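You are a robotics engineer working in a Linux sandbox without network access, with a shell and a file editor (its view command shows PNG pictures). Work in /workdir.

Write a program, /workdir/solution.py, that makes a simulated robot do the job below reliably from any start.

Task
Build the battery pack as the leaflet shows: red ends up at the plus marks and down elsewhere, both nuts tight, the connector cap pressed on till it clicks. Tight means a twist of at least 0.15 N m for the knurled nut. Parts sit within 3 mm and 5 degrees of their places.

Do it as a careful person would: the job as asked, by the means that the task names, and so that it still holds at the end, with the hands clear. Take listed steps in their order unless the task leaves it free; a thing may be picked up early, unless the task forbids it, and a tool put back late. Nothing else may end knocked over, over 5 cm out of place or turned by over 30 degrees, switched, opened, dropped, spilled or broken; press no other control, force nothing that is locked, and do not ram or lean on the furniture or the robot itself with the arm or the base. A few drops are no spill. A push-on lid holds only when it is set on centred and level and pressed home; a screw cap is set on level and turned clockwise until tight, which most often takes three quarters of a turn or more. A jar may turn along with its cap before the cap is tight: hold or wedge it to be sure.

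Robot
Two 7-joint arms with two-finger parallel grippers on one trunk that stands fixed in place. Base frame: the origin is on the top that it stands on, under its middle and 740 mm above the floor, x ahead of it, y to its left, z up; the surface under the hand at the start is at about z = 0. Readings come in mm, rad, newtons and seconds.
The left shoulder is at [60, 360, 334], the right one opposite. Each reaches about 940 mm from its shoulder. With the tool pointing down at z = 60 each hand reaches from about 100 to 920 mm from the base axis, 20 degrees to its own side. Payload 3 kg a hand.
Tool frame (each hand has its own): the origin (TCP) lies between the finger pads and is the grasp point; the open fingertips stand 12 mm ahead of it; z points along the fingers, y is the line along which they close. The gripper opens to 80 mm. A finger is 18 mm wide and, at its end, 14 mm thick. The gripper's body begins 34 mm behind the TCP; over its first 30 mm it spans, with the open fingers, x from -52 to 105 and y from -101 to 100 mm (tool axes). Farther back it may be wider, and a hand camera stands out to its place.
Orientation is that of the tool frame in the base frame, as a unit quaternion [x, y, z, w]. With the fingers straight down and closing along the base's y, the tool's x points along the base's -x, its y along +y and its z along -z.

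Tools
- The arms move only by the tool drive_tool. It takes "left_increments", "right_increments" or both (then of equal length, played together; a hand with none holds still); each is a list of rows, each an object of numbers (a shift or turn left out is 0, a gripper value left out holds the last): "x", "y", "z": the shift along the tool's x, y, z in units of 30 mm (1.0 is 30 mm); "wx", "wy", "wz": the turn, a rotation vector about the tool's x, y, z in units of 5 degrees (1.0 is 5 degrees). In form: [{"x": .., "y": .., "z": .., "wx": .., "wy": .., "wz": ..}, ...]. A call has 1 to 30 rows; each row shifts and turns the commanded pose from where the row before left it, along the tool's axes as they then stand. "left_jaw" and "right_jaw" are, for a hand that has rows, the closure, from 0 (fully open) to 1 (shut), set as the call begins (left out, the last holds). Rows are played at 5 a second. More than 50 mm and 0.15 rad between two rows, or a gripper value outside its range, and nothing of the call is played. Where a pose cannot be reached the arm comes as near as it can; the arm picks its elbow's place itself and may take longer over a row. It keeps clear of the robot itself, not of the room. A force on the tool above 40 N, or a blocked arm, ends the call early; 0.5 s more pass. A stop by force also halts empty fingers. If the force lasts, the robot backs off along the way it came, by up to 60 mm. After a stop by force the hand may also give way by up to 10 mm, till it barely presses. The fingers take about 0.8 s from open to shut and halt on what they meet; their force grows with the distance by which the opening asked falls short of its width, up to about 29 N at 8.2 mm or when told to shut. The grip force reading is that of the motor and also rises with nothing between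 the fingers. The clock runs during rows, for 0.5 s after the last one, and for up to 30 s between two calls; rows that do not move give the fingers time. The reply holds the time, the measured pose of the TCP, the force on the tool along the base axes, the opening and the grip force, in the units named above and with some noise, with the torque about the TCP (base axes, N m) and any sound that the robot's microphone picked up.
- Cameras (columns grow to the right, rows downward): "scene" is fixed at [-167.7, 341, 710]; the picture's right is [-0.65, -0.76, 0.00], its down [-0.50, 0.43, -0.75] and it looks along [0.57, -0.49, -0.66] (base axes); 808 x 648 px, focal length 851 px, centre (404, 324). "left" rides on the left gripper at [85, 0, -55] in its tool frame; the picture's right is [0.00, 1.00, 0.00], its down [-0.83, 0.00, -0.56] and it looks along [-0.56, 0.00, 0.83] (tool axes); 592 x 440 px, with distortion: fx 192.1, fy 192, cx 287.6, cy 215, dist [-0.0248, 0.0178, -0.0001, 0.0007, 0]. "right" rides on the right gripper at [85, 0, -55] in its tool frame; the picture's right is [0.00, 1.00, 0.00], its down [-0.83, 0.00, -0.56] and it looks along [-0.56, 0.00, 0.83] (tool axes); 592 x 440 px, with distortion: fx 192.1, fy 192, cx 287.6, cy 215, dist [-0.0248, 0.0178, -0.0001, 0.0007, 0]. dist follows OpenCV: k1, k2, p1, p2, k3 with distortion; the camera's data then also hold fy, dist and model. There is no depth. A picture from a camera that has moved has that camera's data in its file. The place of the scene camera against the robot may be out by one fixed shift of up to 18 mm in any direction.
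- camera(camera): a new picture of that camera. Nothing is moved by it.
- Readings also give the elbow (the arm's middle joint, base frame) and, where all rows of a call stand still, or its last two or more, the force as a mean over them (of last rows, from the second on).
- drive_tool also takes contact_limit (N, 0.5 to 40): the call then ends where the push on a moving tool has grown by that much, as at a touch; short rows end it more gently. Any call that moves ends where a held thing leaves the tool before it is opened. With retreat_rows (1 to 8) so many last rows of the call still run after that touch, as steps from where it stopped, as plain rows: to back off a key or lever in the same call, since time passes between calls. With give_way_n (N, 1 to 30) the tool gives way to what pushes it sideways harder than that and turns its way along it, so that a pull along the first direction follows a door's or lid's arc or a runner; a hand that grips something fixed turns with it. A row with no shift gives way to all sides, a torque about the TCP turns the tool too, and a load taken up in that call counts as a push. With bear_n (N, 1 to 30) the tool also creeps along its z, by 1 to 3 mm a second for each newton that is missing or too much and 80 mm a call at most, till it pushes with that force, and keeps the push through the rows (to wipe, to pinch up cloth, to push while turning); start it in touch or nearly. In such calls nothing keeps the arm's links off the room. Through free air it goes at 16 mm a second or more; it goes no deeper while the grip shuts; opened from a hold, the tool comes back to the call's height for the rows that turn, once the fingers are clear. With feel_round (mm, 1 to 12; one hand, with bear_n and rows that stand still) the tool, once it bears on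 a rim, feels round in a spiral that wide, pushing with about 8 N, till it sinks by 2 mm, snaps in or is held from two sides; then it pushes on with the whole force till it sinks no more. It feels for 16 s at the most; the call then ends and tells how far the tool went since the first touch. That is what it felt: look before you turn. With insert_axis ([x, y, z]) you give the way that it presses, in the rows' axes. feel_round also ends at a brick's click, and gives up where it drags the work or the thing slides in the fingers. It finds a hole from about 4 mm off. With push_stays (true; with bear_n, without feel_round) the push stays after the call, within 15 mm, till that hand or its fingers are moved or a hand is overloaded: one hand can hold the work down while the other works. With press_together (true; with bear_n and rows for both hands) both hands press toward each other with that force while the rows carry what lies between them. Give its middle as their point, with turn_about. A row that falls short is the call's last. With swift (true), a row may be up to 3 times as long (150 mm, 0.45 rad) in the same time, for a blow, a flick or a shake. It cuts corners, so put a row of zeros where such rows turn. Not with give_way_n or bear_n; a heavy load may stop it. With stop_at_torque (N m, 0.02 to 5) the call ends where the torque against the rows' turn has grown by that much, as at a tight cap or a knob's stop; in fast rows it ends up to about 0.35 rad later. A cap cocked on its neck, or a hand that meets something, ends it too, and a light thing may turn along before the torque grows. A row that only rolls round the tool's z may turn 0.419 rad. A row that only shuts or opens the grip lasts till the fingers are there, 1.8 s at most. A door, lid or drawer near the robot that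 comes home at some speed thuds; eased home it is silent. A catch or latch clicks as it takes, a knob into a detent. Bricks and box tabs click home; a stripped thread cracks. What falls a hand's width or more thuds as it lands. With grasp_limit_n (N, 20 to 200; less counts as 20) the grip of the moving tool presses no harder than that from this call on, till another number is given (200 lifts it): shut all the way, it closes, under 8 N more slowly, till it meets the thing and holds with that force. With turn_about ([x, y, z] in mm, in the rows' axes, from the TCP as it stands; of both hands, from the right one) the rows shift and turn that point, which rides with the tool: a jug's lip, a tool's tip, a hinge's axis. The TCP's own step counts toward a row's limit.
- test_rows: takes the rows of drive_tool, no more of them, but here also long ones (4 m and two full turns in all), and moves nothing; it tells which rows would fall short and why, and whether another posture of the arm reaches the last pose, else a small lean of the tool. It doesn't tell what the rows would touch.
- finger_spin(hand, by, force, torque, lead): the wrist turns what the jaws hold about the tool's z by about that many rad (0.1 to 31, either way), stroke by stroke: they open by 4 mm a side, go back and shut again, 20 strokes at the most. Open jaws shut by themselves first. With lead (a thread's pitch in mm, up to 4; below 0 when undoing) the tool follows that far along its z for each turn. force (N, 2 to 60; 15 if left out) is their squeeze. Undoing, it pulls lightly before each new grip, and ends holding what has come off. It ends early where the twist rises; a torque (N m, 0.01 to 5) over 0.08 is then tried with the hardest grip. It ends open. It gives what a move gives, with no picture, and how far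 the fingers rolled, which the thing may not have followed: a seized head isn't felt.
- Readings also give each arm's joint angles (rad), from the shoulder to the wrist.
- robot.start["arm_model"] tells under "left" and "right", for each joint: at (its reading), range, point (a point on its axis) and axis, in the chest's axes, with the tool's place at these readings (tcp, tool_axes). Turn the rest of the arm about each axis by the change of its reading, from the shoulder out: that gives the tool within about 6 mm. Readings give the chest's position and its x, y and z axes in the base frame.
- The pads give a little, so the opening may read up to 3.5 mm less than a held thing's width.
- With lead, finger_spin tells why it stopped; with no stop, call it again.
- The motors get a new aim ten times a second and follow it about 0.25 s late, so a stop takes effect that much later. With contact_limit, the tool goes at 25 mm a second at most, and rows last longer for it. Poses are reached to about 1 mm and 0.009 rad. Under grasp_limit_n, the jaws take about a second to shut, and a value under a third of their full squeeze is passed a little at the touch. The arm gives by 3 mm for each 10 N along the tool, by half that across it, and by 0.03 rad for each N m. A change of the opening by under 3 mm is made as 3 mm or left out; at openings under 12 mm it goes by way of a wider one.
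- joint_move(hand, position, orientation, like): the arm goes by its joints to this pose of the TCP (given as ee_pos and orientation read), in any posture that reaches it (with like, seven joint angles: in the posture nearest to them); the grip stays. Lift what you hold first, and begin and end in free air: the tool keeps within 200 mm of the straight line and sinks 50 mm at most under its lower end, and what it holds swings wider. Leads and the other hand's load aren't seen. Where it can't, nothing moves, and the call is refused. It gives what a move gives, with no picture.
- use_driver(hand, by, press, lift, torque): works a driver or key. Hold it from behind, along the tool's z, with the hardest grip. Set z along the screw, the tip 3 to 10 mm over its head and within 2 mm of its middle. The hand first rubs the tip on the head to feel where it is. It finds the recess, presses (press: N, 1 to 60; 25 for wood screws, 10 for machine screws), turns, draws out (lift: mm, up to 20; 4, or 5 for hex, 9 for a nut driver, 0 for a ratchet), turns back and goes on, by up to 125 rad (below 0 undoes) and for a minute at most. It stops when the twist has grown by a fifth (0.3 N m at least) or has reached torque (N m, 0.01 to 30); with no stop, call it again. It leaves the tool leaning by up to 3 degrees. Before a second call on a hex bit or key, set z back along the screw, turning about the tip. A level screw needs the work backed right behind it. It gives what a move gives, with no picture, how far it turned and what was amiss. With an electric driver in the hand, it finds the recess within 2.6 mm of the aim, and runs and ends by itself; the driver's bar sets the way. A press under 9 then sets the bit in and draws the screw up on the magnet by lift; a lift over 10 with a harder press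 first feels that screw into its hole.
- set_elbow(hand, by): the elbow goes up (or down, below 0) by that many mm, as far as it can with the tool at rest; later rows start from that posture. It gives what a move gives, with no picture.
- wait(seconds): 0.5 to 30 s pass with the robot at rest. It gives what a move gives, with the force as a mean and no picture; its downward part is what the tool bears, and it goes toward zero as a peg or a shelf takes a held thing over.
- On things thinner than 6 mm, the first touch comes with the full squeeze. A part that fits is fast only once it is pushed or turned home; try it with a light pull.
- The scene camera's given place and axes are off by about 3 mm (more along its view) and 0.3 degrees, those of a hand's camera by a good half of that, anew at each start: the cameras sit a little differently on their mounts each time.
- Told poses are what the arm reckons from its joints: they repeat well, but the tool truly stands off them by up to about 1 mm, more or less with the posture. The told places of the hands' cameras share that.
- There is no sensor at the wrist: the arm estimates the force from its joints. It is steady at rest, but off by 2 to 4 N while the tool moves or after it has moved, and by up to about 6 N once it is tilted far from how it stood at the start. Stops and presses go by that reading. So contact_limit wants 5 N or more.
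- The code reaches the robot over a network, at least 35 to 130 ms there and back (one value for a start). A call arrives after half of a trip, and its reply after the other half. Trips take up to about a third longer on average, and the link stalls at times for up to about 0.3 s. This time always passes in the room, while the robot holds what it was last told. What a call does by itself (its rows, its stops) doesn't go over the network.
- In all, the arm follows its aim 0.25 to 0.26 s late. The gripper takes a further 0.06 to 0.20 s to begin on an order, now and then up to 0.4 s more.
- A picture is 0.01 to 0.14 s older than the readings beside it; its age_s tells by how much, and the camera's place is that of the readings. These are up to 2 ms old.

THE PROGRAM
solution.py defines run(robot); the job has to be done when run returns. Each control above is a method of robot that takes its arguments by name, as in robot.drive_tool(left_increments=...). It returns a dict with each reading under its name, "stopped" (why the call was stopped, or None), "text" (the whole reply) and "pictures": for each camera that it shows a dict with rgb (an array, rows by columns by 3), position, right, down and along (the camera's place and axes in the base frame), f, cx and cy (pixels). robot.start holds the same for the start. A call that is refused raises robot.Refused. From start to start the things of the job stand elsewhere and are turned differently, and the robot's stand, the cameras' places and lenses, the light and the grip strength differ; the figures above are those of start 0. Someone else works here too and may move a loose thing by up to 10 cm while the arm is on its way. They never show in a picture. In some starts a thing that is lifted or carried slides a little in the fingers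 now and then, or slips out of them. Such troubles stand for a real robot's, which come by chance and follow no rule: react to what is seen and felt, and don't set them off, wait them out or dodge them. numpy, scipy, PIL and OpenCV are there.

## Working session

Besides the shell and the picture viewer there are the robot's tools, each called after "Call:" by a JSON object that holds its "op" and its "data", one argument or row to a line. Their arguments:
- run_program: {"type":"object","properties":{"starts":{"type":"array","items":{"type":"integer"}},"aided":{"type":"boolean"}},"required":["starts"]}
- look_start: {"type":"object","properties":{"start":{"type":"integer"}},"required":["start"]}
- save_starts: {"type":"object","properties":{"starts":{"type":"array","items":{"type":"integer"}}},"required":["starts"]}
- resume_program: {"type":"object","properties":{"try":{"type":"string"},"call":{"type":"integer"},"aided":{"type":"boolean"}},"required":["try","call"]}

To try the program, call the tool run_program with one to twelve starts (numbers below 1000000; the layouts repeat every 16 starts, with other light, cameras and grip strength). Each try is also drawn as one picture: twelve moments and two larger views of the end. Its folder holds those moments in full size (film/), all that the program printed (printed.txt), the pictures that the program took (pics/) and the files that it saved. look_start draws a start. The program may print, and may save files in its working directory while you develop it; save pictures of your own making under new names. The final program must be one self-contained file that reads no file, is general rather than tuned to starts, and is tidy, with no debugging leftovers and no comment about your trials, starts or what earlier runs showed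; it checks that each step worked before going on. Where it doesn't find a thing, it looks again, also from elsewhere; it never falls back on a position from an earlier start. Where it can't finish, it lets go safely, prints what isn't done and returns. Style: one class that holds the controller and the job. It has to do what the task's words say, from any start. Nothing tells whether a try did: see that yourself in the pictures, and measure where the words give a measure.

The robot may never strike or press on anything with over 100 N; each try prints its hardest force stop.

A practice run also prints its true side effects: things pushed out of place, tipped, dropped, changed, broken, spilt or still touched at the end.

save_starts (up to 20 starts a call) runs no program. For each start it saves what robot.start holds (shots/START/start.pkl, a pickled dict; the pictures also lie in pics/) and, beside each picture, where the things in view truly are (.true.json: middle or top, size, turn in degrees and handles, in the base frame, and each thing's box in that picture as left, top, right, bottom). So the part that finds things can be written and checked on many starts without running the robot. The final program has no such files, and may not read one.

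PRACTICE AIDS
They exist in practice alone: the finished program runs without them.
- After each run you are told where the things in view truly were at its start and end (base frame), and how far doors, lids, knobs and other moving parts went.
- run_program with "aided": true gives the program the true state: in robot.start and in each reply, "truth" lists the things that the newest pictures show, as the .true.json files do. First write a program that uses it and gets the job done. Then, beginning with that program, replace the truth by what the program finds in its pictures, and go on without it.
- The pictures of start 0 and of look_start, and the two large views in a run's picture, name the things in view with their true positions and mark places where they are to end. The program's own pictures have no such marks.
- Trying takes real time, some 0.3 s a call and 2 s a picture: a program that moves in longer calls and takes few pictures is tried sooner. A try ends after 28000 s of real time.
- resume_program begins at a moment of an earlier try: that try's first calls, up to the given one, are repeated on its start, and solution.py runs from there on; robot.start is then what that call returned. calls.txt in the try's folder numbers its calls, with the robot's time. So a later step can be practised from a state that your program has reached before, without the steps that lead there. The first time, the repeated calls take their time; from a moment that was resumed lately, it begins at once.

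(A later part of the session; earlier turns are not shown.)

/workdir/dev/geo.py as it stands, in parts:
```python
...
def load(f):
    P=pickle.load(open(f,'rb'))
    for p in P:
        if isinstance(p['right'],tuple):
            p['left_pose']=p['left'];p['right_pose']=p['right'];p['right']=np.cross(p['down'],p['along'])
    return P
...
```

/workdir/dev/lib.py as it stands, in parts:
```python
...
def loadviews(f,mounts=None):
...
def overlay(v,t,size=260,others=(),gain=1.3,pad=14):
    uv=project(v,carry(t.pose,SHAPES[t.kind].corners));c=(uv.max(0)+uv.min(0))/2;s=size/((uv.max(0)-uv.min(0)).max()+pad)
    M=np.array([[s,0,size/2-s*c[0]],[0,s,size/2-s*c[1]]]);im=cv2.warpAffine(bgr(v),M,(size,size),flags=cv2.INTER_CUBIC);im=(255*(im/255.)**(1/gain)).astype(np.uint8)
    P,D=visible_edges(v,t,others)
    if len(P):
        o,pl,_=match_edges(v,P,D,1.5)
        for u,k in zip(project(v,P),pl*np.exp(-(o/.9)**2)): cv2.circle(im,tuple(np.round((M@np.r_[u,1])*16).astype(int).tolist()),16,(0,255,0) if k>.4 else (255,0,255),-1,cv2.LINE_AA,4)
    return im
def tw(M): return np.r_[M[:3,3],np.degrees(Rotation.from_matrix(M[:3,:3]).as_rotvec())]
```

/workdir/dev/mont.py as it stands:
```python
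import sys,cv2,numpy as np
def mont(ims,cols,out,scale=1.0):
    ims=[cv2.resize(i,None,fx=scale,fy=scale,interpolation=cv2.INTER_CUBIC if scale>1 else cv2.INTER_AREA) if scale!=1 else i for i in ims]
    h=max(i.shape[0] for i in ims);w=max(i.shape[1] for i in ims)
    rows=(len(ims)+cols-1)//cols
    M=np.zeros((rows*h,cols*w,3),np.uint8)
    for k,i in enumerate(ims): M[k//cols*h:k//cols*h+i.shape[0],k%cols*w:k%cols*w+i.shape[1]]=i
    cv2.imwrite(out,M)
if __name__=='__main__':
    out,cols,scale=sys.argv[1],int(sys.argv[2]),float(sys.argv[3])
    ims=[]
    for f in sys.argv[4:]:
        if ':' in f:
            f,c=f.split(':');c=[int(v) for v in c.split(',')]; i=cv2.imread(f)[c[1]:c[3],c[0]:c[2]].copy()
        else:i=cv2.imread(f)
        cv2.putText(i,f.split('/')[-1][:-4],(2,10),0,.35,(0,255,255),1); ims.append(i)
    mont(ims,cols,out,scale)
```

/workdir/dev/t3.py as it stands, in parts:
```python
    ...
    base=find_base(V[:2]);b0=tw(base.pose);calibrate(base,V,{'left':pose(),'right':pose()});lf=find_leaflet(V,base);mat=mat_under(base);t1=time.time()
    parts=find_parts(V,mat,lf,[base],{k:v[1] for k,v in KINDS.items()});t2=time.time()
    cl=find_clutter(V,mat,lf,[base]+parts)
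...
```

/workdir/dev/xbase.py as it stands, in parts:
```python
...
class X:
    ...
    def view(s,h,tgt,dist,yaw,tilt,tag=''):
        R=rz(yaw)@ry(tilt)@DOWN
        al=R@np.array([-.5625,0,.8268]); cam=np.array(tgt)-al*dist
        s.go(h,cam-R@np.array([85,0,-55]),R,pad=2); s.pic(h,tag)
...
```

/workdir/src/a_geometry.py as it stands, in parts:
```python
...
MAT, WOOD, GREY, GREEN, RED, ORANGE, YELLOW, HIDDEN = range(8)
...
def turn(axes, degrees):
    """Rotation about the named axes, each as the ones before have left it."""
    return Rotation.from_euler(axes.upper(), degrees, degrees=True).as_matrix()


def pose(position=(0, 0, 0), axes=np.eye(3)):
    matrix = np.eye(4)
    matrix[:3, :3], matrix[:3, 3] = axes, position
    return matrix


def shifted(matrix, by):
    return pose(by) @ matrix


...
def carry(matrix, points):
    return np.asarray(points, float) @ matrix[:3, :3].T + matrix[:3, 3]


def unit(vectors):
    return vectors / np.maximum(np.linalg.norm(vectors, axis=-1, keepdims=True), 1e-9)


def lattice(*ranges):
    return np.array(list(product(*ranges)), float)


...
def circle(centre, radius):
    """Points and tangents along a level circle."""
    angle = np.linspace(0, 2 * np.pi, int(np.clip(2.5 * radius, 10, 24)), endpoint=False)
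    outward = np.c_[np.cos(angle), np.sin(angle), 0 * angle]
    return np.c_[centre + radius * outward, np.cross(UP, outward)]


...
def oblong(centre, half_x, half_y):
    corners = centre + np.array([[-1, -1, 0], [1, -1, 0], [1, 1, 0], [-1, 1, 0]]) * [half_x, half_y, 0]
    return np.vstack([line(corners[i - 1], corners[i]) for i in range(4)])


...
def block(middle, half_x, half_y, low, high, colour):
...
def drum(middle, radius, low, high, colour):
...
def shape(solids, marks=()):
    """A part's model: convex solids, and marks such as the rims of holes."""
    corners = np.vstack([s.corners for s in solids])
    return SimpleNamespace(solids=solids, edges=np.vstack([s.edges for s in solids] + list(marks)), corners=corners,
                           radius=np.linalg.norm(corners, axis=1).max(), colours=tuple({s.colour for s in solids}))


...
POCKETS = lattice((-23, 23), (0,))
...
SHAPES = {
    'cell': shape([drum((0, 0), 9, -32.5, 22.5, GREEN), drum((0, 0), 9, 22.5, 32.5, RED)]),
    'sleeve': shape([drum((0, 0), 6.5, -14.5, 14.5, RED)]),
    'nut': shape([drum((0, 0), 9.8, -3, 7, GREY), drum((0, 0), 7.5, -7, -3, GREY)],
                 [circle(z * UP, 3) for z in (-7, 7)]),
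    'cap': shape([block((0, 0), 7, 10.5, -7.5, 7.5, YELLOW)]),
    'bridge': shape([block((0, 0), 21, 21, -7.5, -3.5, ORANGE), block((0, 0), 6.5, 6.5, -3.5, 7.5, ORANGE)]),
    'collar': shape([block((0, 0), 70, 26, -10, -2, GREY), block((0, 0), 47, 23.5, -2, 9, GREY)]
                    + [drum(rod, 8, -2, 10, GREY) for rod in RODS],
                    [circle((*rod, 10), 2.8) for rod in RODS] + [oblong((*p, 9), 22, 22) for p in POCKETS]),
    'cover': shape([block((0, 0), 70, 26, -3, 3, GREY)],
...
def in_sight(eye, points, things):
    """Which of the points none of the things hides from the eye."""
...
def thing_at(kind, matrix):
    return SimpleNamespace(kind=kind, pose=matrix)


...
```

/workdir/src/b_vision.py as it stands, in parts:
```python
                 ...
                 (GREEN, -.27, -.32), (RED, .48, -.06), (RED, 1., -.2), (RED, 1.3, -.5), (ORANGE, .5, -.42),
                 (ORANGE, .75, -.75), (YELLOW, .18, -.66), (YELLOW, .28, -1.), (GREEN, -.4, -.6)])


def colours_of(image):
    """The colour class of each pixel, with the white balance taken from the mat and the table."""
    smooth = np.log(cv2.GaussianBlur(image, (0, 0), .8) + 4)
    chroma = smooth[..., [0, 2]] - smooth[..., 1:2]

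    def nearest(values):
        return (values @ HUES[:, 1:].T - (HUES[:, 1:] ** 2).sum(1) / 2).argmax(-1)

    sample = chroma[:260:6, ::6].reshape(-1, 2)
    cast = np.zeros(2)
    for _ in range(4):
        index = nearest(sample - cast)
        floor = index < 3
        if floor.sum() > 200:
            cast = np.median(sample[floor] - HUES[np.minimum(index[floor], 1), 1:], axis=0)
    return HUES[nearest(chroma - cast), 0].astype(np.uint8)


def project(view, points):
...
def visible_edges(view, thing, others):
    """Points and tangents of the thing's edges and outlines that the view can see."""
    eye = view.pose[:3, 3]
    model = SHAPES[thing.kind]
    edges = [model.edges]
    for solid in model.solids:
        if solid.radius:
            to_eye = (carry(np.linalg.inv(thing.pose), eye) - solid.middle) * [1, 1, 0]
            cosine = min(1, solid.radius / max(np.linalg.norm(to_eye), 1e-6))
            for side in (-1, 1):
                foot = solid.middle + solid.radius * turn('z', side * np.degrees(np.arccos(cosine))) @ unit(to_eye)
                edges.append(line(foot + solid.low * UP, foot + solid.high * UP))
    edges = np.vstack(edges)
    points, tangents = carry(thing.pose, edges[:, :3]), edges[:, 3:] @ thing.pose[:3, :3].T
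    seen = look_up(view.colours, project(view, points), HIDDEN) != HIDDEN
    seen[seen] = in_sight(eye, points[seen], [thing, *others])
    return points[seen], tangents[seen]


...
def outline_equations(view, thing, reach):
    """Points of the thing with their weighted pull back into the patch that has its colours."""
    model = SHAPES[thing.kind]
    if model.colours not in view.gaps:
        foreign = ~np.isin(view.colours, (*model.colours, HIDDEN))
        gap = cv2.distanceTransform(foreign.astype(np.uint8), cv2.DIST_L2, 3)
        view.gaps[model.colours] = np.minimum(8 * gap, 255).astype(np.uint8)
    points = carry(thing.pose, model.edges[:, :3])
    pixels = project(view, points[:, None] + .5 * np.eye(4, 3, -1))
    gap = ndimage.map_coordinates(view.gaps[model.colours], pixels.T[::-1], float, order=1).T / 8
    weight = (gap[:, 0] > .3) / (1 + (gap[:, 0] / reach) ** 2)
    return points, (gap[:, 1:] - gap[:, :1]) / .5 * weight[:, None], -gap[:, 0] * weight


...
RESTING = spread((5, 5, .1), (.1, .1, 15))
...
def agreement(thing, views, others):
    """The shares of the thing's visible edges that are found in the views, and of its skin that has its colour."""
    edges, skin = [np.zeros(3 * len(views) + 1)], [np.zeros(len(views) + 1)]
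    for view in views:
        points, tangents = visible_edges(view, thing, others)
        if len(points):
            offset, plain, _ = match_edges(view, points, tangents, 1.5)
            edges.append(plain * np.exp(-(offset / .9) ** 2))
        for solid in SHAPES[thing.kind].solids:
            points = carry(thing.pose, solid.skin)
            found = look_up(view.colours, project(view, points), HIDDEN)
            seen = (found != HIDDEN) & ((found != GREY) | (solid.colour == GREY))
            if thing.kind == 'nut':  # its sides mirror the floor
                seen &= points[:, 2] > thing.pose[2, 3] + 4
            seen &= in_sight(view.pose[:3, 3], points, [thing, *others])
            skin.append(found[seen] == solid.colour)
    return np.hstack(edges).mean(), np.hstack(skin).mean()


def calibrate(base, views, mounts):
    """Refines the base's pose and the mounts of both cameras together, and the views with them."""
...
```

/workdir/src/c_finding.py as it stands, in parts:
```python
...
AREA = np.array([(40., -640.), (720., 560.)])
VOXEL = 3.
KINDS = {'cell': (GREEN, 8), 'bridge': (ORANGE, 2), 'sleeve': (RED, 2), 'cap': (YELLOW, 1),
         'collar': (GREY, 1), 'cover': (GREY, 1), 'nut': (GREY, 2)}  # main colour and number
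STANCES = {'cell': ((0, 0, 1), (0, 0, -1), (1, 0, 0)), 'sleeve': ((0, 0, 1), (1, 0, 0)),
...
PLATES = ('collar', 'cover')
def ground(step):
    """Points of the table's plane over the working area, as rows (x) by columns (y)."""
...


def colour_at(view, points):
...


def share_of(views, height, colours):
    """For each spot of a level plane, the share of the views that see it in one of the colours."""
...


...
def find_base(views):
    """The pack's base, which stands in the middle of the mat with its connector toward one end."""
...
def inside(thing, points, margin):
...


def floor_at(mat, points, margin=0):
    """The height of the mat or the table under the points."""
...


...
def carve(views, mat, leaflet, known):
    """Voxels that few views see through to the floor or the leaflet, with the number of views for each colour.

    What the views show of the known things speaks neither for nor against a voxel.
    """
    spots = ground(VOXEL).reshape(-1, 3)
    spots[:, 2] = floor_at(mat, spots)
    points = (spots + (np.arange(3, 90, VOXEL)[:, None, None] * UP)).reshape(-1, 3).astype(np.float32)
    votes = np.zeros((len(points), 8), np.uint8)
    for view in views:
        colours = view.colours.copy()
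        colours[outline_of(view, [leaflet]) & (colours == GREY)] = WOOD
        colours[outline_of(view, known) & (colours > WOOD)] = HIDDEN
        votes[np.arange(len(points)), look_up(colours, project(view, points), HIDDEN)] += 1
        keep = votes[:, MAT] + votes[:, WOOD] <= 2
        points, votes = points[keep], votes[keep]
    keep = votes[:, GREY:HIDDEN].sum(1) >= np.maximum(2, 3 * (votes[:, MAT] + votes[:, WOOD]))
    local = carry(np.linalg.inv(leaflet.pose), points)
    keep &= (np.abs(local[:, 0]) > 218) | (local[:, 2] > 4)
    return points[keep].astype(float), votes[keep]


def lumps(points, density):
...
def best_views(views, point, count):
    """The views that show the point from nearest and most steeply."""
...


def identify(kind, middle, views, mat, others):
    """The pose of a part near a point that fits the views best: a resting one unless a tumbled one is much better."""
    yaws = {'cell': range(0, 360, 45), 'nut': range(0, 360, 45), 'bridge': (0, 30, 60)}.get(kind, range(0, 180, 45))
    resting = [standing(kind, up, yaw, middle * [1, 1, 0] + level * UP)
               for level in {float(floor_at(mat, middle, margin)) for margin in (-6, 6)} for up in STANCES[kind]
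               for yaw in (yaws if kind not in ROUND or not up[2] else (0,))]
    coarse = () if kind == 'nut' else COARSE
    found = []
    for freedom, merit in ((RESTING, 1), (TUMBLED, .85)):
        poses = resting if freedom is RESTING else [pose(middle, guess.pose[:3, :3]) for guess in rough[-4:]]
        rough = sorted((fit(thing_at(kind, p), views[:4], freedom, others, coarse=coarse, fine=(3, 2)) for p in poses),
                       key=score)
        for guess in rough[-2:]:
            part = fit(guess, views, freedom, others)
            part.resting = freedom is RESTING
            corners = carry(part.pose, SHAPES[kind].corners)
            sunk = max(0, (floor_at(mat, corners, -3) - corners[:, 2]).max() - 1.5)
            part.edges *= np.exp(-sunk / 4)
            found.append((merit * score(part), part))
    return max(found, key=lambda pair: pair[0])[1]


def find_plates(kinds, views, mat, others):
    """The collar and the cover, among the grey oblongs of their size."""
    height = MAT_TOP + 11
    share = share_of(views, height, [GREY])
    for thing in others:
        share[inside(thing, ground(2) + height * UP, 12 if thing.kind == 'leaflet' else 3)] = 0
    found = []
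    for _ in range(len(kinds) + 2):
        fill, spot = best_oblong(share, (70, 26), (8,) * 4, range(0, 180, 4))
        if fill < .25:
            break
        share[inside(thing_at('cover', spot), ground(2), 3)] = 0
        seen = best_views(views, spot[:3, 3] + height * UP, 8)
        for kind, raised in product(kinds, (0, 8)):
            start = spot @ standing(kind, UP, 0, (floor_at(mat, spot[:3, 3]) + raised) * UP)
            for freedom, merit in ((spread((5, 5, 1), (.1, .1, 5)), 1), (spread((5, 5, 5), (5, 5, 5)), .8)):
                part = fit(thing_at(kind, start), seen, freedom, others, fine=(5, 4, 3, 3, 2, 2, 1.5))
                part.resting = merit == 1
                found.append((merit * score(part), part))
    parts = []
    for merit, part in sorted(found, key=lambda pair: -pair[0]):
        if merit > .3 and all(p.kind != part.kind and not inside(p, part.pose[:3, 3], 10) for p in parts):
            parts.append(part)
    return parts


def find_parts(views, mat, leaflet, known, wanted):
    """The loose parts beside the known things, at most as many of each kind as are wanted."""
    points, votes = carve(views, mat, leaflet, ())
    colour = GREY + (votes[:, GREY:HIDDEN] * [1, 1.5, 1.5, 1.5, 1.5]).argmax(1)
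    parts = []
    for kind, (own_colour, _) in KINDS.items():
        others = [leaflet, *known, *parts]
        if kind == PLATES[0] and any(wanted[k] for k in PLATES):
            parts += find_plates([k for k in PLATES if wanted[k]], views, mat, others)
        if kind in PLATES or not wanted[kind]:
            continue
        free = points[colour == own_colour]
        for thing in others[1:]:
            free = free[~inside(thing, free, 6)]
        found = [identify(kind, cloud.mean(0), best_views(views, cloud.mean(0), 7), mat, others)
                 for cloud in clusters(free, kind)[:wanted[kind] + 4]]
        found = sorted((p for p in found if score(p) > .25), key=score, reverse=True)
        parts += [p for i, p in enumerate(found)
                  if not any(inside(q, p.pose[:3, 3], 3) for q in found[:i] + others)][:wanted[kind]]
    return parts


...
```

View /workdir/v/a.png

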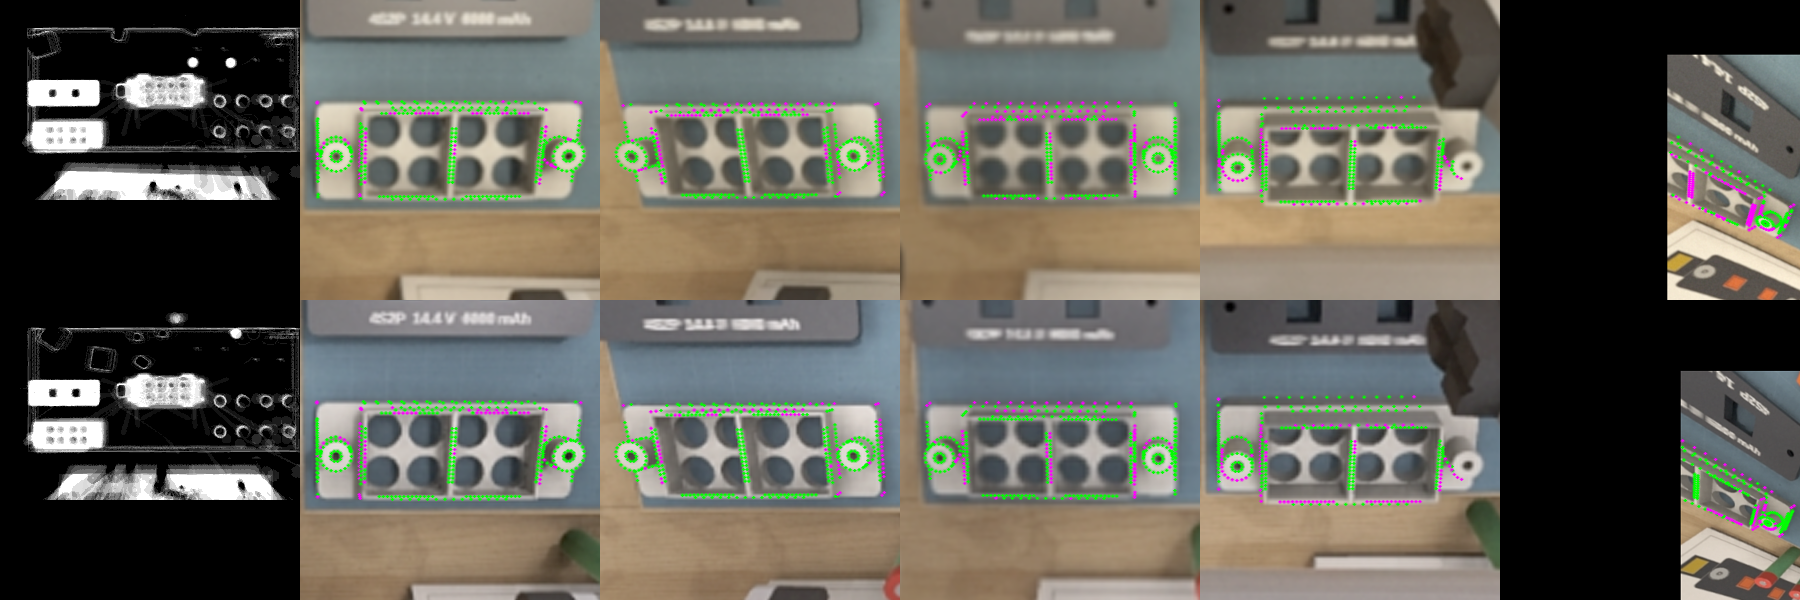

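```bash
cd /workdir; python - <<'E'
c=open('src/c_finding.py').read()
c=c.replace("def find_plates(kinds, views, mat, others):","def find_plates(kinds, views, mat, others, margin):")
c=c.replace("""    share = share_of(views, height, [GREY])
""","""    share = share_of(views, height, [GREY])
    share[floor_at(mat, ground(2), margin) == 0] = 0
""")
c=c.replace("""        share[inside(thing, ground(2) + height * UP, 12 if thing.kind == 'leaflet' else 3)] = 0
""","""        if thing.kind == 'leaflet':
            local = carry(np.linalg.inv(thing.pose), ground(2) + height * UP)
            share[(np.abs(local[..., 0]) < 230) & (local[..., 2] < 15)] = 0
        else:
            share[inside(thing, ground(2) + height * UP, 3)] = 0
""")
c=c.replace('''def find_parts(views, mat, leaflet, known, wanted):
    """The loose parts beside the known things, at most as many of each kind as are wanted."""
    points, votes = carve(views, mat, leaflet, ())
    colour = GREY + (votes[:, GREY:HIDDEN] * [1, 1.5, 1.5, 1.5, 1.5]).argmax(1)
''','''def find_parts(views, mat, leaflet, known, wanted, margin):
    """Parts other than the known things on the mat or within a margin of it, no more of a kind than are wanted."""
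    points, votes = carve(views, mat, leaflet, known)
    colour = GREY + (votes[:, GREY:HIDDEN] * [1, 1.5, 1.5, 1.5, 1.5]).argmax(1)
    colour[floor_at(mat, points, margin) == 0] = HIDDEN
''')
c=c.replace("views, mat, others)\n        if kind in PLATES","views, mat, others, margin)\n        if kind in PLATES")
open('src/c_finding.py','w').write(c)
t=open('dev/t3.py').read()
t=t.replace("parts=find_parts(V,mat,lf,[base],{k:v[1] for k,v in KINDS.items()});t2","""parts=[]
    for m in (110,110,300):
        w={k:v[1]-sum(p.kind==k for p in parts) for k,v in KINDS.items()}
        if any(w.values()): parts+=find_parts(V,mat,lf,[base]+parts,w,m);print('pass',m,len(parts))
    t2""")
t=t.replace("    out=[]","    pickle.dump((base,lf,parts,cl),open('world%d.pkl'%s,'wb'));out=[]")
open('dev/t3.py','w').write(t)
E
cd dev; (python t3.py 0 1 2 4 > o1.txt &  python t3.py 6 7 8 10 > o2.txt; wait); cat o1.txt o2.txt
```

```text
pass 110 17
start 0 [340.  -70.  -89.5] [340.44 -70.36 -89.9 ] leaf [ 494.6  -107.13] 0.49 17 [ 2.1 25.6  8. ]
    cell 0.60/0.45 e0.5 | cap 0.59/0.83 e0.9 ![ 176. -173.    7.] t0/180
pass 110 16
pass 110 17
start 1 [338. -70. -90.] [340.57 -70.37 -89.92] leaf [515.73 -78.09] 0.47 17 [ 2.6 31.6  4.7]
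    cell 0.52/0.72 e1.1 | cell 0.53/0.55 e0.8 | cap 0.67/0.71 e-1.0 ![ 227. -164.   21.] t0/None | collar 0.50/0.95 e1.7 ![ 428. -268.   25.] t0/0
pass 110 16
pass 110 17
start 2 [292. -22. -90.] [289.98 -20.79 -90.1 ] leaf [465.25 -53.65] 0.47 17 [ 1.7 29.5  5.6]
    cell 0.49/0.67 e1.0 | cell 0.47/0.56 e1.1 | cell 0.45/0.51 e1.1 | cell 0.32/0.87 e7.9 ![455. -83.  17.] t94/61 | sleeve 0.50/0.42 e0.9 | sleeve 0.57/0.27 e3.2 ![348. 274.   6.] t89/90 | cap 0.60/0.79 e-1.0 ![147. -53.   7.] t0/None
pass 110 17
start 4 [ 340. -120.  -90.] [ 339.84 -120.43  -90.04] leaf [ 516.79 -120.48] 0.46 17 [ 2.2 26.8  2.6]
    cell 0.58/0.83 e1.1 ![501.   6.  23.] t66/60 | cell 0.55/0.62 e0.9 | cap 0.63/0.73 e-1.0 ![ 237. -138.   22.] t0/None
pass 110 17
start 6 [340. -72. -90.] [340.33 -69.83 -89.91] leaf [ 508.49 -188.59] 0.54 17 [ 2.1 25.7  7.9]
    cell 0.58/0.55 e0.7 | cell 0.55/0.58 e0.9 | cell 0.60/0.48 e1.4 | bridge 0.57/0.62 e0.9 | cap 0.70/0.74 e-1.0 ![ 274. -191.   21.] t0/None
pass 110 17
start 7 [338. -68. -90.] [340.17 -69.69 -89.94] leaf [516.48 -69.74] 0.43 17 [ 2.3 20.9  4.6]
    cell 0.58/0.60 e0.9 | cap 0.74/0.80 e-1.0 ![ 283. -117.   21.] t0/None | collar 0.50/0.96 e1.7 ![ 429. -267.   24.] t0/0
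pass 110 17
start 8 [338. -70. -90.] [340.13 -69.53 -89.9 ] leaf [508.94 -70.89] 0.49 17 [ 1.9 20.4  4.1]
    cell 0.62/0.68 e1.5 ![500. -92.  26.] t55/50 | cell 0.62/0.51 e1.0 | cap 0.72/0.70 e-1.0 ![ 190. -116.   10.] t90/None | collar 0.54/0.96 e1.5 ![ 429. -267.   24.] t0/0
pass 110 17
start 10 [338. -70. -90.] [339.78 -70.25 -89.95] leaf [515.73 -70.21] 0.51 17 [ 1.7 21.3 13.7]
    cell 0.56/0.64 e0.8 | cell 0.55/0.61 e1.1 | sleeve 0.37/0.95 e376.1 ![641. 282.   7.] t89/0 | cap 0.66/0.70 e-1.0 ![193. -99.   8.] t0/None
```

```bash
cd /workdir/dev; cat > t5.py <<'E'
from lib import *
ims=[]
V,T=loadviews('/workdir/runs/002_start0/xp.pkl')
print([(v.tag,v.hand) for v in V])
for k,c,yaw in (('collar',(414,-304,24),93),('cap',(176,-173,7.5),0)):
    seen=best_views(V,np.array(c,float),4)
    t=fit(thing_at(k,pose(c,turn('z',yaw))),seen,RESTING,fine=(8,6,4,3,2,2));print(tw(t.pose),t.edges,t.colour)
    ims+=[overlay(v,t,440) for v in seen[:4]]
mont(ims,4,'/workdir/v/a.png')
E
python t5.py
```

```text
[('', 'left'), ('', 'left'), ('', 'left'), ('', 'left'), ('', 'left'), ('', 'left'), ('', 'left'), ('', 'left'), ('', 'left'), ('', 'left'), ('', 'right'), ('', 'right'), ('', 'right'), ('', 'right'), ('', 'right'), ('', 'right'), ('', 'right'), ('', 'right'), ('', 'right'), ('', 'right'), ('', 'right')]
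[ 413.55 -303.86   22.86    0.16    0.15   92.58] 0.3886037917422253 0.954225352112676
[ 175.83 -171.96    7.5    -0.01    0.      6.32] 0.2958208577279155 0.6756756756756757
```

View /workdir/v/a.png

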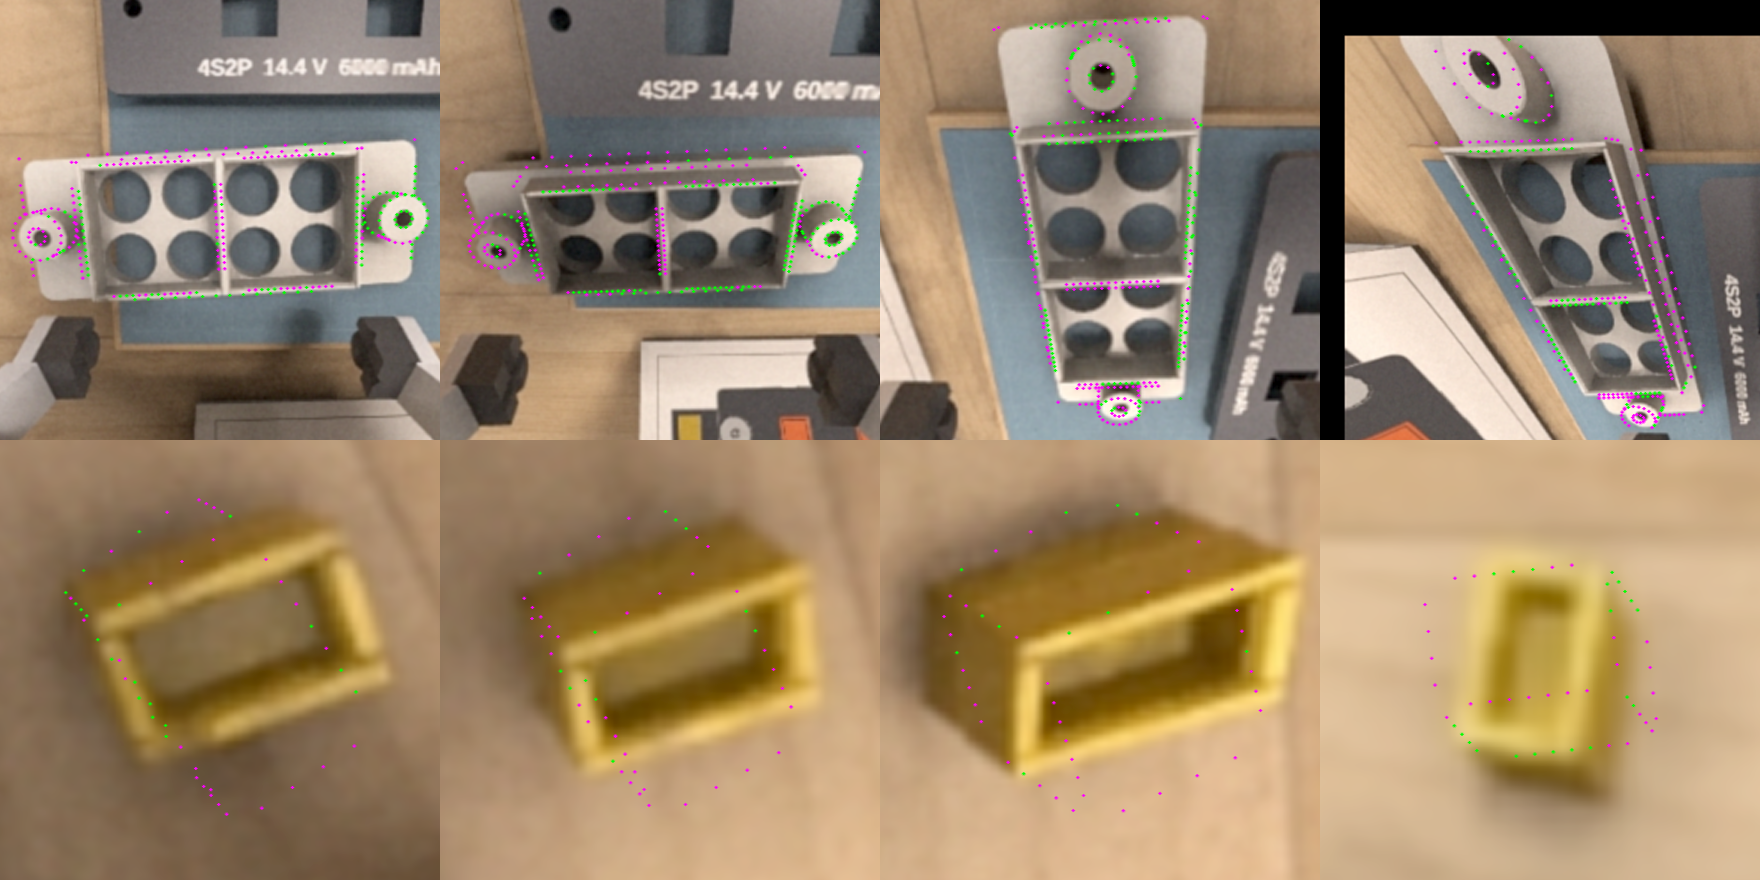

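```bash
cd /workdir/dev; cat > t5.py <<'E'
from lib import *
ims=[]
V,T=loadviews('/workdir/runs/002_start0/xp.pkl')
base=thing_at('base',pose((340.3,-70.3,40.5),turn('z',-90)));M={'left':pose(),'right':pose()}
calibrate(base,V,M);print(tw(base.pose),tw(M['left']),tw(M['right']))
seen=best_views(V,np.array((414,-304,24.)),4)
from scipy.optimize import minimize
def model(p):
    SHAPES['collar']=shape([block((0, 0), p[0], p[1], -10, p[2], GREY), block((0, 0), p[3], p[4], -2, p[5], GREY)]
                    + [drum(rod, p[6], -2, p[7], GREY) for rod in RODS],
                    [circle((*rod, p[7]), p[8]) for rod in RODS] + [oblong((s*p[9],0, p[5]), p[10], p[11]) for s in(-1,1)])
p=np.array([70,26,-2,47,23.5,9,8,10,2.8,23,22,22.]);model(p)
t=fit(thing_at('collar',pose((414,-304,24),turn('z',93))),seen,RESTING);print(tw(t.pose),t.edges)
for it in range(3):
    for i in range(len(p)):
        best=[]
        for d in (-1,-.6,-.3,0,.3,.6,1):
            q=p.copy();q[i]+=d;model(q);best.append((agreement(t,seen,())[0],d))
        p[i]+=max(best)[1];model(p)
    t=fit(t,seen,RESTING);print(p,tw(t.pose),t.edges)
ims+=[overlay(v,t,440) for v in seen[:4]]
mont(ims,4,'/workdir/v/a.png')
E
python t5.py
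```

```text
[340.18 -70.31  40.33  -0.05  -0.04 -89.98] [-0.78 -1.33 -3.39  0.03  0.01 -0.02] [-1.31  1.09 -2.86  0.03 -0.01  0.06]
[ 414.51 -304.19   23.94    0.03    0.2    92.85] 0.6398256805149175
[70.3 26.  -2.3 46.7 23.2  9.3  7.7  9.7  2.8 23.  22.  21.7] [ 414.47 -304.31   23.99   -0.03    0.     92.92] 0.7139838567037475
[70.3 26.  -2.3 46.4 23.2  9.3  7.7  9.7  2.8 23.  22.  21.7] [ 414.46 -304.39   24.06   -0.04   -0.13   92.93] 0.7302905213609389
[70.3 26.  -2.3 46.4 23.2  9.3  7.7  9.7  2.8 23.  22.  21.7] [ 414.46 -304.4    24.07   -0.07   -0.19   92.93] 0.7311273861331634
```

View /workdir/v/a.png

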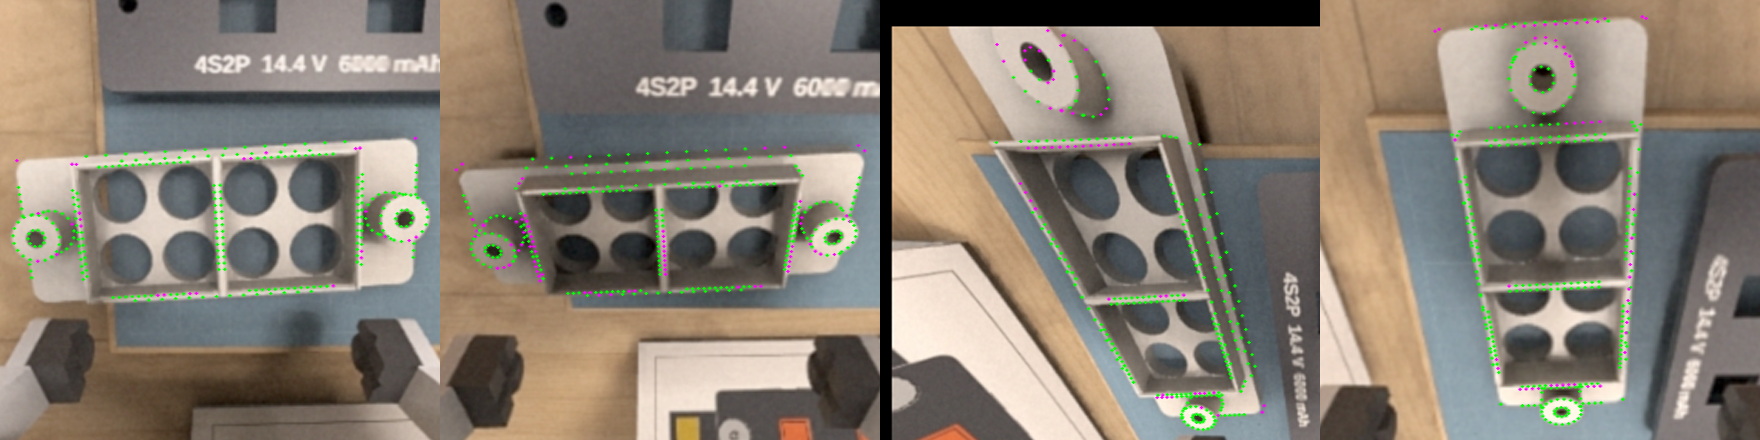

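```bash
cd /workdir; python - <<'E'
import re
a=open('src/a_geometry.py').read()
a=a.replace("block((0, 0), 47, 23.5, -2, 9, GREY)","block((0, 0), 46.5, 23.2, -2, 9.2, GREY)").replace("[oblong((*p, 9), 22, 22) for p in POCKETS]","[oblong((*p, 9.2), 22, 21.8) for p in POCKETS]")
open('src/a_geometry.py','w').write(a)
b=open('src/b_vision.py').read()
b=b.replace("""def colours_of(""","""# The classes that a colour is seen in, with what its blurred rim turns into.
SHADES = {GREY: (GREY,), GREEN: (GREEN, YELLOW), RED: (RED, ORANGE), ORANGE: (ORANGE, RED), YELLOW: (YELLOW,)}


def colours_of(""").replace("(GREEN, -.4, -.6)])\n\n\n#","(GREEN, -.4, -.6)])\n#")
b=b.replace("""    model = SHAPES[thing.kind]
    if model.colours not in view.gaps:
        foreign = ~np.isin(view.colours, (*model.colours, HIDDEN))
        gap = cv2.distanceTransform(foreign.astype(np.uint8), cv2.DIST_L2, 3)
        view.gaps[model.colours] = np.minimum(8 * gap, 255).astype(np.uint8)
""","""    model = SHAPES[thing.kind]
    if thing.kind not in view.gaps:
        foreign = ~np.isin(view.colours, [HIDDEN] + [shade for s in model.solids for shade in SHADES[s.colour]])
        gap = cv2.distanceTransform(foreign.astype(np.uint8), cv2.DIST_L2, 3)
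        view.gaps[thing.kind] = np.minimum(8 * gap, 255).astype(np.uint8)
""").replace("view.gaps[model.colours]","view.gaps[thing.kind]").replace("skin.append(found[seen] == solid.colour)","skin.append(np.isin(found[seen], SHADES[solid.colour]))")
open('src/b_vision.py','w').write(b)
a=open('src/a_geometry.py').read()
a=a.replace(", colours=tuple({s.colour for s in solids}))",")")
open('src/a_geometry.py','w').write(a)
c=open('src/c_finding.py').read()
c=c.replace("""        poses = resting if freedom is RESTING else [pose(middle, guess.pose[:3, :3]) for guess in rough[-4:]]
""","""        poses = resting if freedom is RESTING else (
            [pose(middle, guess.pose[:3, :3]) for guess in rough[-3:]]
            + [pose(middle, rough[-1].pose[:3, :3] @ turn(axis, lean)) for axis in 'xy' for lean in (-25, 25)])
""")
c=c.replace("part.edges *= np.exp(-sunk / 4)","strayed = max(0, np.linalg.norm(part.pose[:3, 3] - middle) - SHAPES[kind].radius)\n            part.edges *= np.exp(-(sunk + strayed) / 4)")
open('src/c_finding.py','w').write(c)
E
cd dev; (python t3.py 0 1 2 4 > o1.txt &  python t3.py 6 7 8 10 > o2.txt; wait); cat o1.txt o2.txt | grep -v ^start; python - <<'E'
import pickle,numpy as np
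np.set_printoptions(precision=2,suppress=True,linewidth=200)
st=pickle.load(open('/workdir/shots/0/start.pkl','rb'))
for h in('left','right'):
    m=st['arm_model'][h];print({k:(np.array(v) if k!='tool_axes' else v) for k,v in m.items()})
print(st.keys())
import glob
for f in ['/workdir/runs/009_start0/xp.pkl']+glob.glob('/workdir/runs/01[0-9]_start*/xp.pkl')[:6]:
    P=pickle.load(open(f,'rb'))
    for p in P[::4]:
        h=p['cam']
        if h!='scene': print(h,p[h+'_pose'][0],p[h+'_q'])
E
```

```text
pass 110 17
    cell 0.60/0.57 e0.5 | cap 0.59/0.83 e0.9 ![ 176. -173.    7.] t0/180
pass 110 16
pass 110 17
    cell 0.51/0.73 e0.9 | cell 0.53/0.55 e0.8 | cap 0.67/0.71 e-1.0 ![ 227. -164.   21.] t0/None | collar 0.50/0.95 e1.6 ![ 428. -268.   24.] t0/0
pass 110 17
    cell 0.49/0.67 e1.0 | cell 0.47/0.56 e1.1 | cell 0.45/0.51 e1.1 | sleeve 0.57/0.60 e3.2 ![348. 274.   6.] t90/90 | cap 0.60/0.79 e-1.0 ![147. -53.   7.] t0/None | nut 0.32/0.84 e161.4 ![ 58. -19.  77.] t120/0
pass 110 17
    cell 0.55/0.62 e0.9 | cap 0.63/0.73 e-1.0 ![ 237. -138.   22.] t0/None
pass 110 17
    cell 0.55/0.58 e0.9 | cell 0.44/0.79 e8.2 ![511.  55.   9.] t89/90 | cap 0.70/0.74 e-1.0 ![ 274. -191.   21.] t0/None
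pass 110 17
    cell 0.58/0.60 e0.9 | cap 0.74/0.80 e-1.0 ![ 283. -117.   21.] t0/None
pass 110 17
    cell 0.62/0.53 e1.0 | cap 0.72/0.70 e-1.0 ![ 190. -116.   10.] t90/None
pass 110 17
    cell 0.56/0.64 e0.8 | cell 0.55/0.61 e1.1 | cap 0.66/0.70 e-1.0 ![193. -99.   8.] t0/None
{'at': array([ 0.3 , -0.14,  0.1 ,  2.29,  0.02,  0.99,  0.39]), 'range': array([[-2.86,  2.86],
       [-1.73,  1.73],
       [-2.86,  2.86],
       [ 0.1 ,  3.04],
       [-2.86,  2.86],
       [-0.58,  3.12],
       [-3.65,  2.08]]), 'point': array([[ 60. , 360. ,   0. ],
       [ 60. , 360. ,   0. ],
       [ 16.7, 373.4, 312.8],
       [ 91.9, 341.6, 324.5],
       [430.4, 201.5, 183. ],
       [430.4, 201.5, 183. ],
       [511.9, 168.1,  76.1]]), 'axis': array([[ 0.  ,  0.  , -1.  ],
       [ 0.29,  0.96,  0.  ],
       [ 0.14, -0.04, -0.99],
       [ 0.39,  0.92,  0.01],
       [-0.77,  0.32,  0.55],
       [ 0.38,  0.93, -0.  ],
       [ 0.  ,  0.  ,  1.  ]]), 'slides': array([False, False, False, False, False, False, False]), 'tcp': array([511.9, 168. , -23.9]), 'tool_axes': [[-1.0, 0.0002, 0.0], [0.0002, 1.0, -0.0007], [0.0, -0.0007, -1.0]]}
{'at': array([ 0.13, -0.02,  0.08,  2.21,  0.  ,  0.96,  0.2 ]), 'range': array([[-2.86,  2.86],
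       [-1.73,  1.73],
       [-2.86,  2.86],
       [ 0.1 ,  3.04],
       [-2.86,  2.86],
       [-0.58,  3.12],
       [-3.65,  2.08]]), 'point': array([[  60. , -360. ,    0. ],
       [  60. , -360. ,    0. ],
       [  52.2, -361. ,  315.9],
       [ 132.9, -344.1,  318. ],
       [ 487.2, -270.4,  165.4],
       [ 487.2, -270.4,  165.4],
       [ 573.4, -252.5,   58.4]]), 'axis': array([[ 0.  ,  0.  ,  1.  ],
       [-0.13,  0.99,  0.  ],
       [-0.02, -0.  ,  1.  ],
       [-0.2 ,  0.98, -0.  ],
       [ 0.8 ,  0.17, -0.57],
       [-0.2 ,  0.98, -0.  ],
       [ 0.  , -0.  , -1.  ]]), 'slides': array([False, False, False, False, False, False, False]), 'tcp': array([ 573.4, -252.5,  -41.6]), 'tool_axes': [[-1.0, -0.0001, -0.0002], [-0.0001, 1.0, -0.0005], [0.0002, -0.0005, -1.0]]}
dict_keys(['stopped', 'text', 'time', 'left_ee_pos', 'left_orientation', 'left_ft_force', 'left_ft_torque', 'left_width', 'left_grasp_force', 'left_joint angles', 'left_elbow', 'right_ee_pos', 'right_orientation', 'right_ft_force', 'right_ft_torque', 'right_width', 'right_grasp_force', 'right_joint angles', 'right_elbow', 'chest position', 'chest axes', 'pictures', 'arm_model'])
left [353.4 129.9 304.3] [0.391, -0.276, 0.152, 2.407, 0.26, 1.395, 0.435]
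left [441.6 199.8 179. ] [0.276, 0.024, 0.079, 2.433, 0.136, 1.016, 0.262]
left [283.7   0.5 173.9] [0.539, 0.044, 0.36, 2.447, 0.394, 0.97, 0.628]
left [339.5 -55.  134.9] [0.407, 0.236, 0.552, 2.393, -0.237, 0.562, -0.422]
right [ 274.1 -109.7  101. ] [0.534, -0.054, 0.328, 2.862, 0.34, 0.464, 0.545]
right [ 183.8 -110.3   64.3] [0.639, 0.054, 0.372, 2.883, 0.689, 0.56, 0.36]
right [290.5 -81.5 119.5] [0.047, -0.113, 0.892, 2.847, 0.237, 0.374, -0.853]
left [290.3 -42.9 115.8] [0.175, 0.304, 0.798, 2.423, 0.0, 0.653, -2.173]
left [290.9 -19.8 125.2] [0.464, 0.115, 0.539, 2.587, -0.133, 0.459, -0.45]
left [290.4 -80.5 123.3] [-0.733, -0.792, 1.855, 2.325, 1.065, 0.89, -0.661]
left [143.3 -53.8  59.7] [0.749, 0.627, 0.693, 2.136, -0.552, 1.272, 0.14]
left [303.7 129.9 214. ] [0.33, -0.264, 0.307, 2.642, 0.358, 1.143, 0.398]
left [312.9  21.4 665.4] [-0.642, -0.637, 0.878, 1.414, 0.562, 2.098, -1.141]
right [292.7 -20.2 111.4] [2.482, -1.215, -1.658, 2.566, -1.443, 1.223, 0.295]
```

```bash
cd /workdir
python - <<'E'
c=open('src/c_finding.py').read()
c=c.replace("""    keep &= (np.abs(local[:, 0]) > 218) | (local[:, 2] > 4)
""","""    keep &= (np.abs(local[:, 0]) > 218) | (local[:, 2] > 4)
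    for x, y, radius in POSTS:
        keep &= np.hypot(points[:, 0] - x, points[:, 1] - y) > radius + 25
""")
c=c.replace("VOXEL = 3.\n","VOXEL = 3.\nPOSTS = ((60, 360, 96), (60, -360, 96), (0, 0, 75))  # the robot's own columns and mast: x, y and radius\n")
c=c.replace('''def identify(''','''def refit(thing, views, freedom, others, reach=2):
    """The best of several fits that start around the thing's pose."""
    starts = [np.zeros(3), *(reach * sign * axis for axis in thing.pose[:3, :3].T for sign in (-1, 1))]
    fits = [fit(thing_at(thing.kind, shifted(thing.pose, start * (freedom[:3] > 1))), views, freedom, others,
                fine=(5, 4, 3, 2, 2, 1.5)) for start in starts]
    return max(fits, key=score)


def identify(''')
c=c.replace("""            part = fit(guess, views, freedom, others)
""","""            part = fit(guess, views, freedom, others)
            if guess is rough[-1] and kind != 'nut':
                part = refit(part, views, freedom, others, SHAPES[kind].radius / 6)
""")
c+='''

def cap_turned_to_opening(cap, views, others):
    """The cap with its own -z on the long face that shows the opening, or on the one that it stands on.

    A closed face is evenly lit, an open one is not. None if that can't be told from the views.
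    """
    spots = lattice(np.linspace(-5.5, 5.5, 7), np.linspace(-8.5, 8.5, 9), (-7.2,))
    trend = np.c_[spots[:, :2], np.ones(len(spots))]
    faces = []
    for quarter in range(4):
        turned = cap.pose @ pose(axes=turn('y', 90 * quarter))
        points, uneven = carry(turned, spots), []
        for view in views:
            ray = view.pose[:3, 3] - turned[:3, 3]
            if (-turned[:3, 2] @ ray > .002 * ray @ ray + 20 and (colour_at(view, points) != HIDDEN).all()
                    and in_sight(view.pose[:3, 3], points, others).all()):
                light = np.log(ndimage.map_coordinates(view.image[..., 1], project(view, points).T[::-1], order=1) + 9)
                uneven.append((light - trend @ np.linalg.lstsq(trend, light)[0]).std())
        faces.append((np.mean(uneven) if uneven else None, turned))
    cap.faces = [f[0] for f in faces]
    shown = sorted((face for face in faces if face[0] is not None), key=lambda face: face[0])
    unseen = [turned for uneven, turned in faces if uneven is None]
    if shown and shown[-1][0] > .06:
        return shown[-1][1]
    return unseen[0] if len(unseen) == 1 else None


def plus_columns(base, views):
    """Which of the four columns of wells have a red plus mark on the base's side; None if that isn't plain."""
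    redness = []
    for x in np.unique(WELLS[:, 0]):
        shares = [0]
        for side, view in product((-1, 1), views):
            points = carry(base.pose, lattice(x + np.arange(-4, 5), (26 * side,), np.arange(-13, -5)))
            ray = view.pose[:3, 3] - points.mean(0)
            if side * base.pose[:3, 1] @ unit(ray) > .35 and np.linalg.norm(ray) < 300:
                shares.append(np.isin(colour_at(view, points), SHADES[RED]).mean())
        redness.append(np.mean(shares))
    low, high = np.sort(redness)[1:3]
    return np.array(redness) >= high if high > 2 * low + .02 else None
'''
open('src/c_finding.py','w').write(c)
E
cat > dev/t6.py <<'E'
from lib import *
for s in (0,1,2,4,6,7,8,10):
    V,T=loadviews('/workdir/runs/009_start%d/xp.pkl'%s)
    base=find_base(V[:2]);calibrate(base,V,{'left':pose(),'right':pose()})
    _,lf,parts,cl=pickle.load(open('world%d.pkl'%s,'rb'))
    cap=[p for p in parts if p.kind=='cap'][0]
    r=cap_turned_to_opening(cap,V,[base]+[p for p in parts if p is not cap])
    red=[]
    for x in np.unique(WELLS[:, 0]):
        sh=[]
        for side, view in product((-1, 1), V):
            points = carry(base.pose, lattice(x + np.arange(-4, 5), (26 * side,), np.arange(-13, -5)))
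            ray = view.pose[:3, 3] - points.mean(0)
            if side * base.pose[:3, 1] @ unit(ray) > .35 and np.linalg.norm(ray) < 300: sh.append(np.isin(colour_at(view, points), SHADES[RED]).mean())
        red.append(np.round(sh,2))
    print(s,plus_columns(base,V),red,[f and round(f,3) for f in cap.faces],None if r is None else r[:3,2])
E
cd dev; python t6.py
```

```text
0 [ True False  True False] [array([1., 1.]), array([0., 0.]), array([1., 1.]), array([0., 0.])] [None, None, np.float64(0.248), np.float64(0.035)] [-0. -0. -1.]
1 [ True False  True False] [array([1., 1.]), array([0., 0.]), array([1., 1.]), array([0., 0.])] [None, None, np.float64(0.026), np.float64(0.041)] None
2 [ True False  True False] [array([1., 1.]), array([0., 0.]), array([1., 1.]), array([0., 0., 0.])] [None, np.float64(0.309), np.float64(0.04), None] [-0.7   0.71 -0.  ]
4 [ True False  True False] [array([1., 1.]), array([0., 0.]), array([1., 1.]), array([0., 0.])] [None, None, np.float64(0.025), None] None
6 [ True False  True False] [array([1., 1.]), array([0., 0.]), array([1., 1.]), array([0., 0.])] [None, None, np.float64(0.018), None] None
7 [ True False  True False] [array([1.]), array([0., 0.]), array([1., 1.]), array([0., 0.])] [None, None, np.float64(0.018), None] None
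8 [ True False  True False] [array([1., 1.]), array([0., 0.]), array([1., 1.]), array([0., 0.])] [None, None, np.float64(0.385), np.float64(0.03)] [-0.98  0.18  0.  ]
10 [ True False  True False] [array([1., 1.]), array([0., 0.]), array([1.  , 0.99]), array([0., 0.])] [None, None, np.float64(0.026), None] None
```

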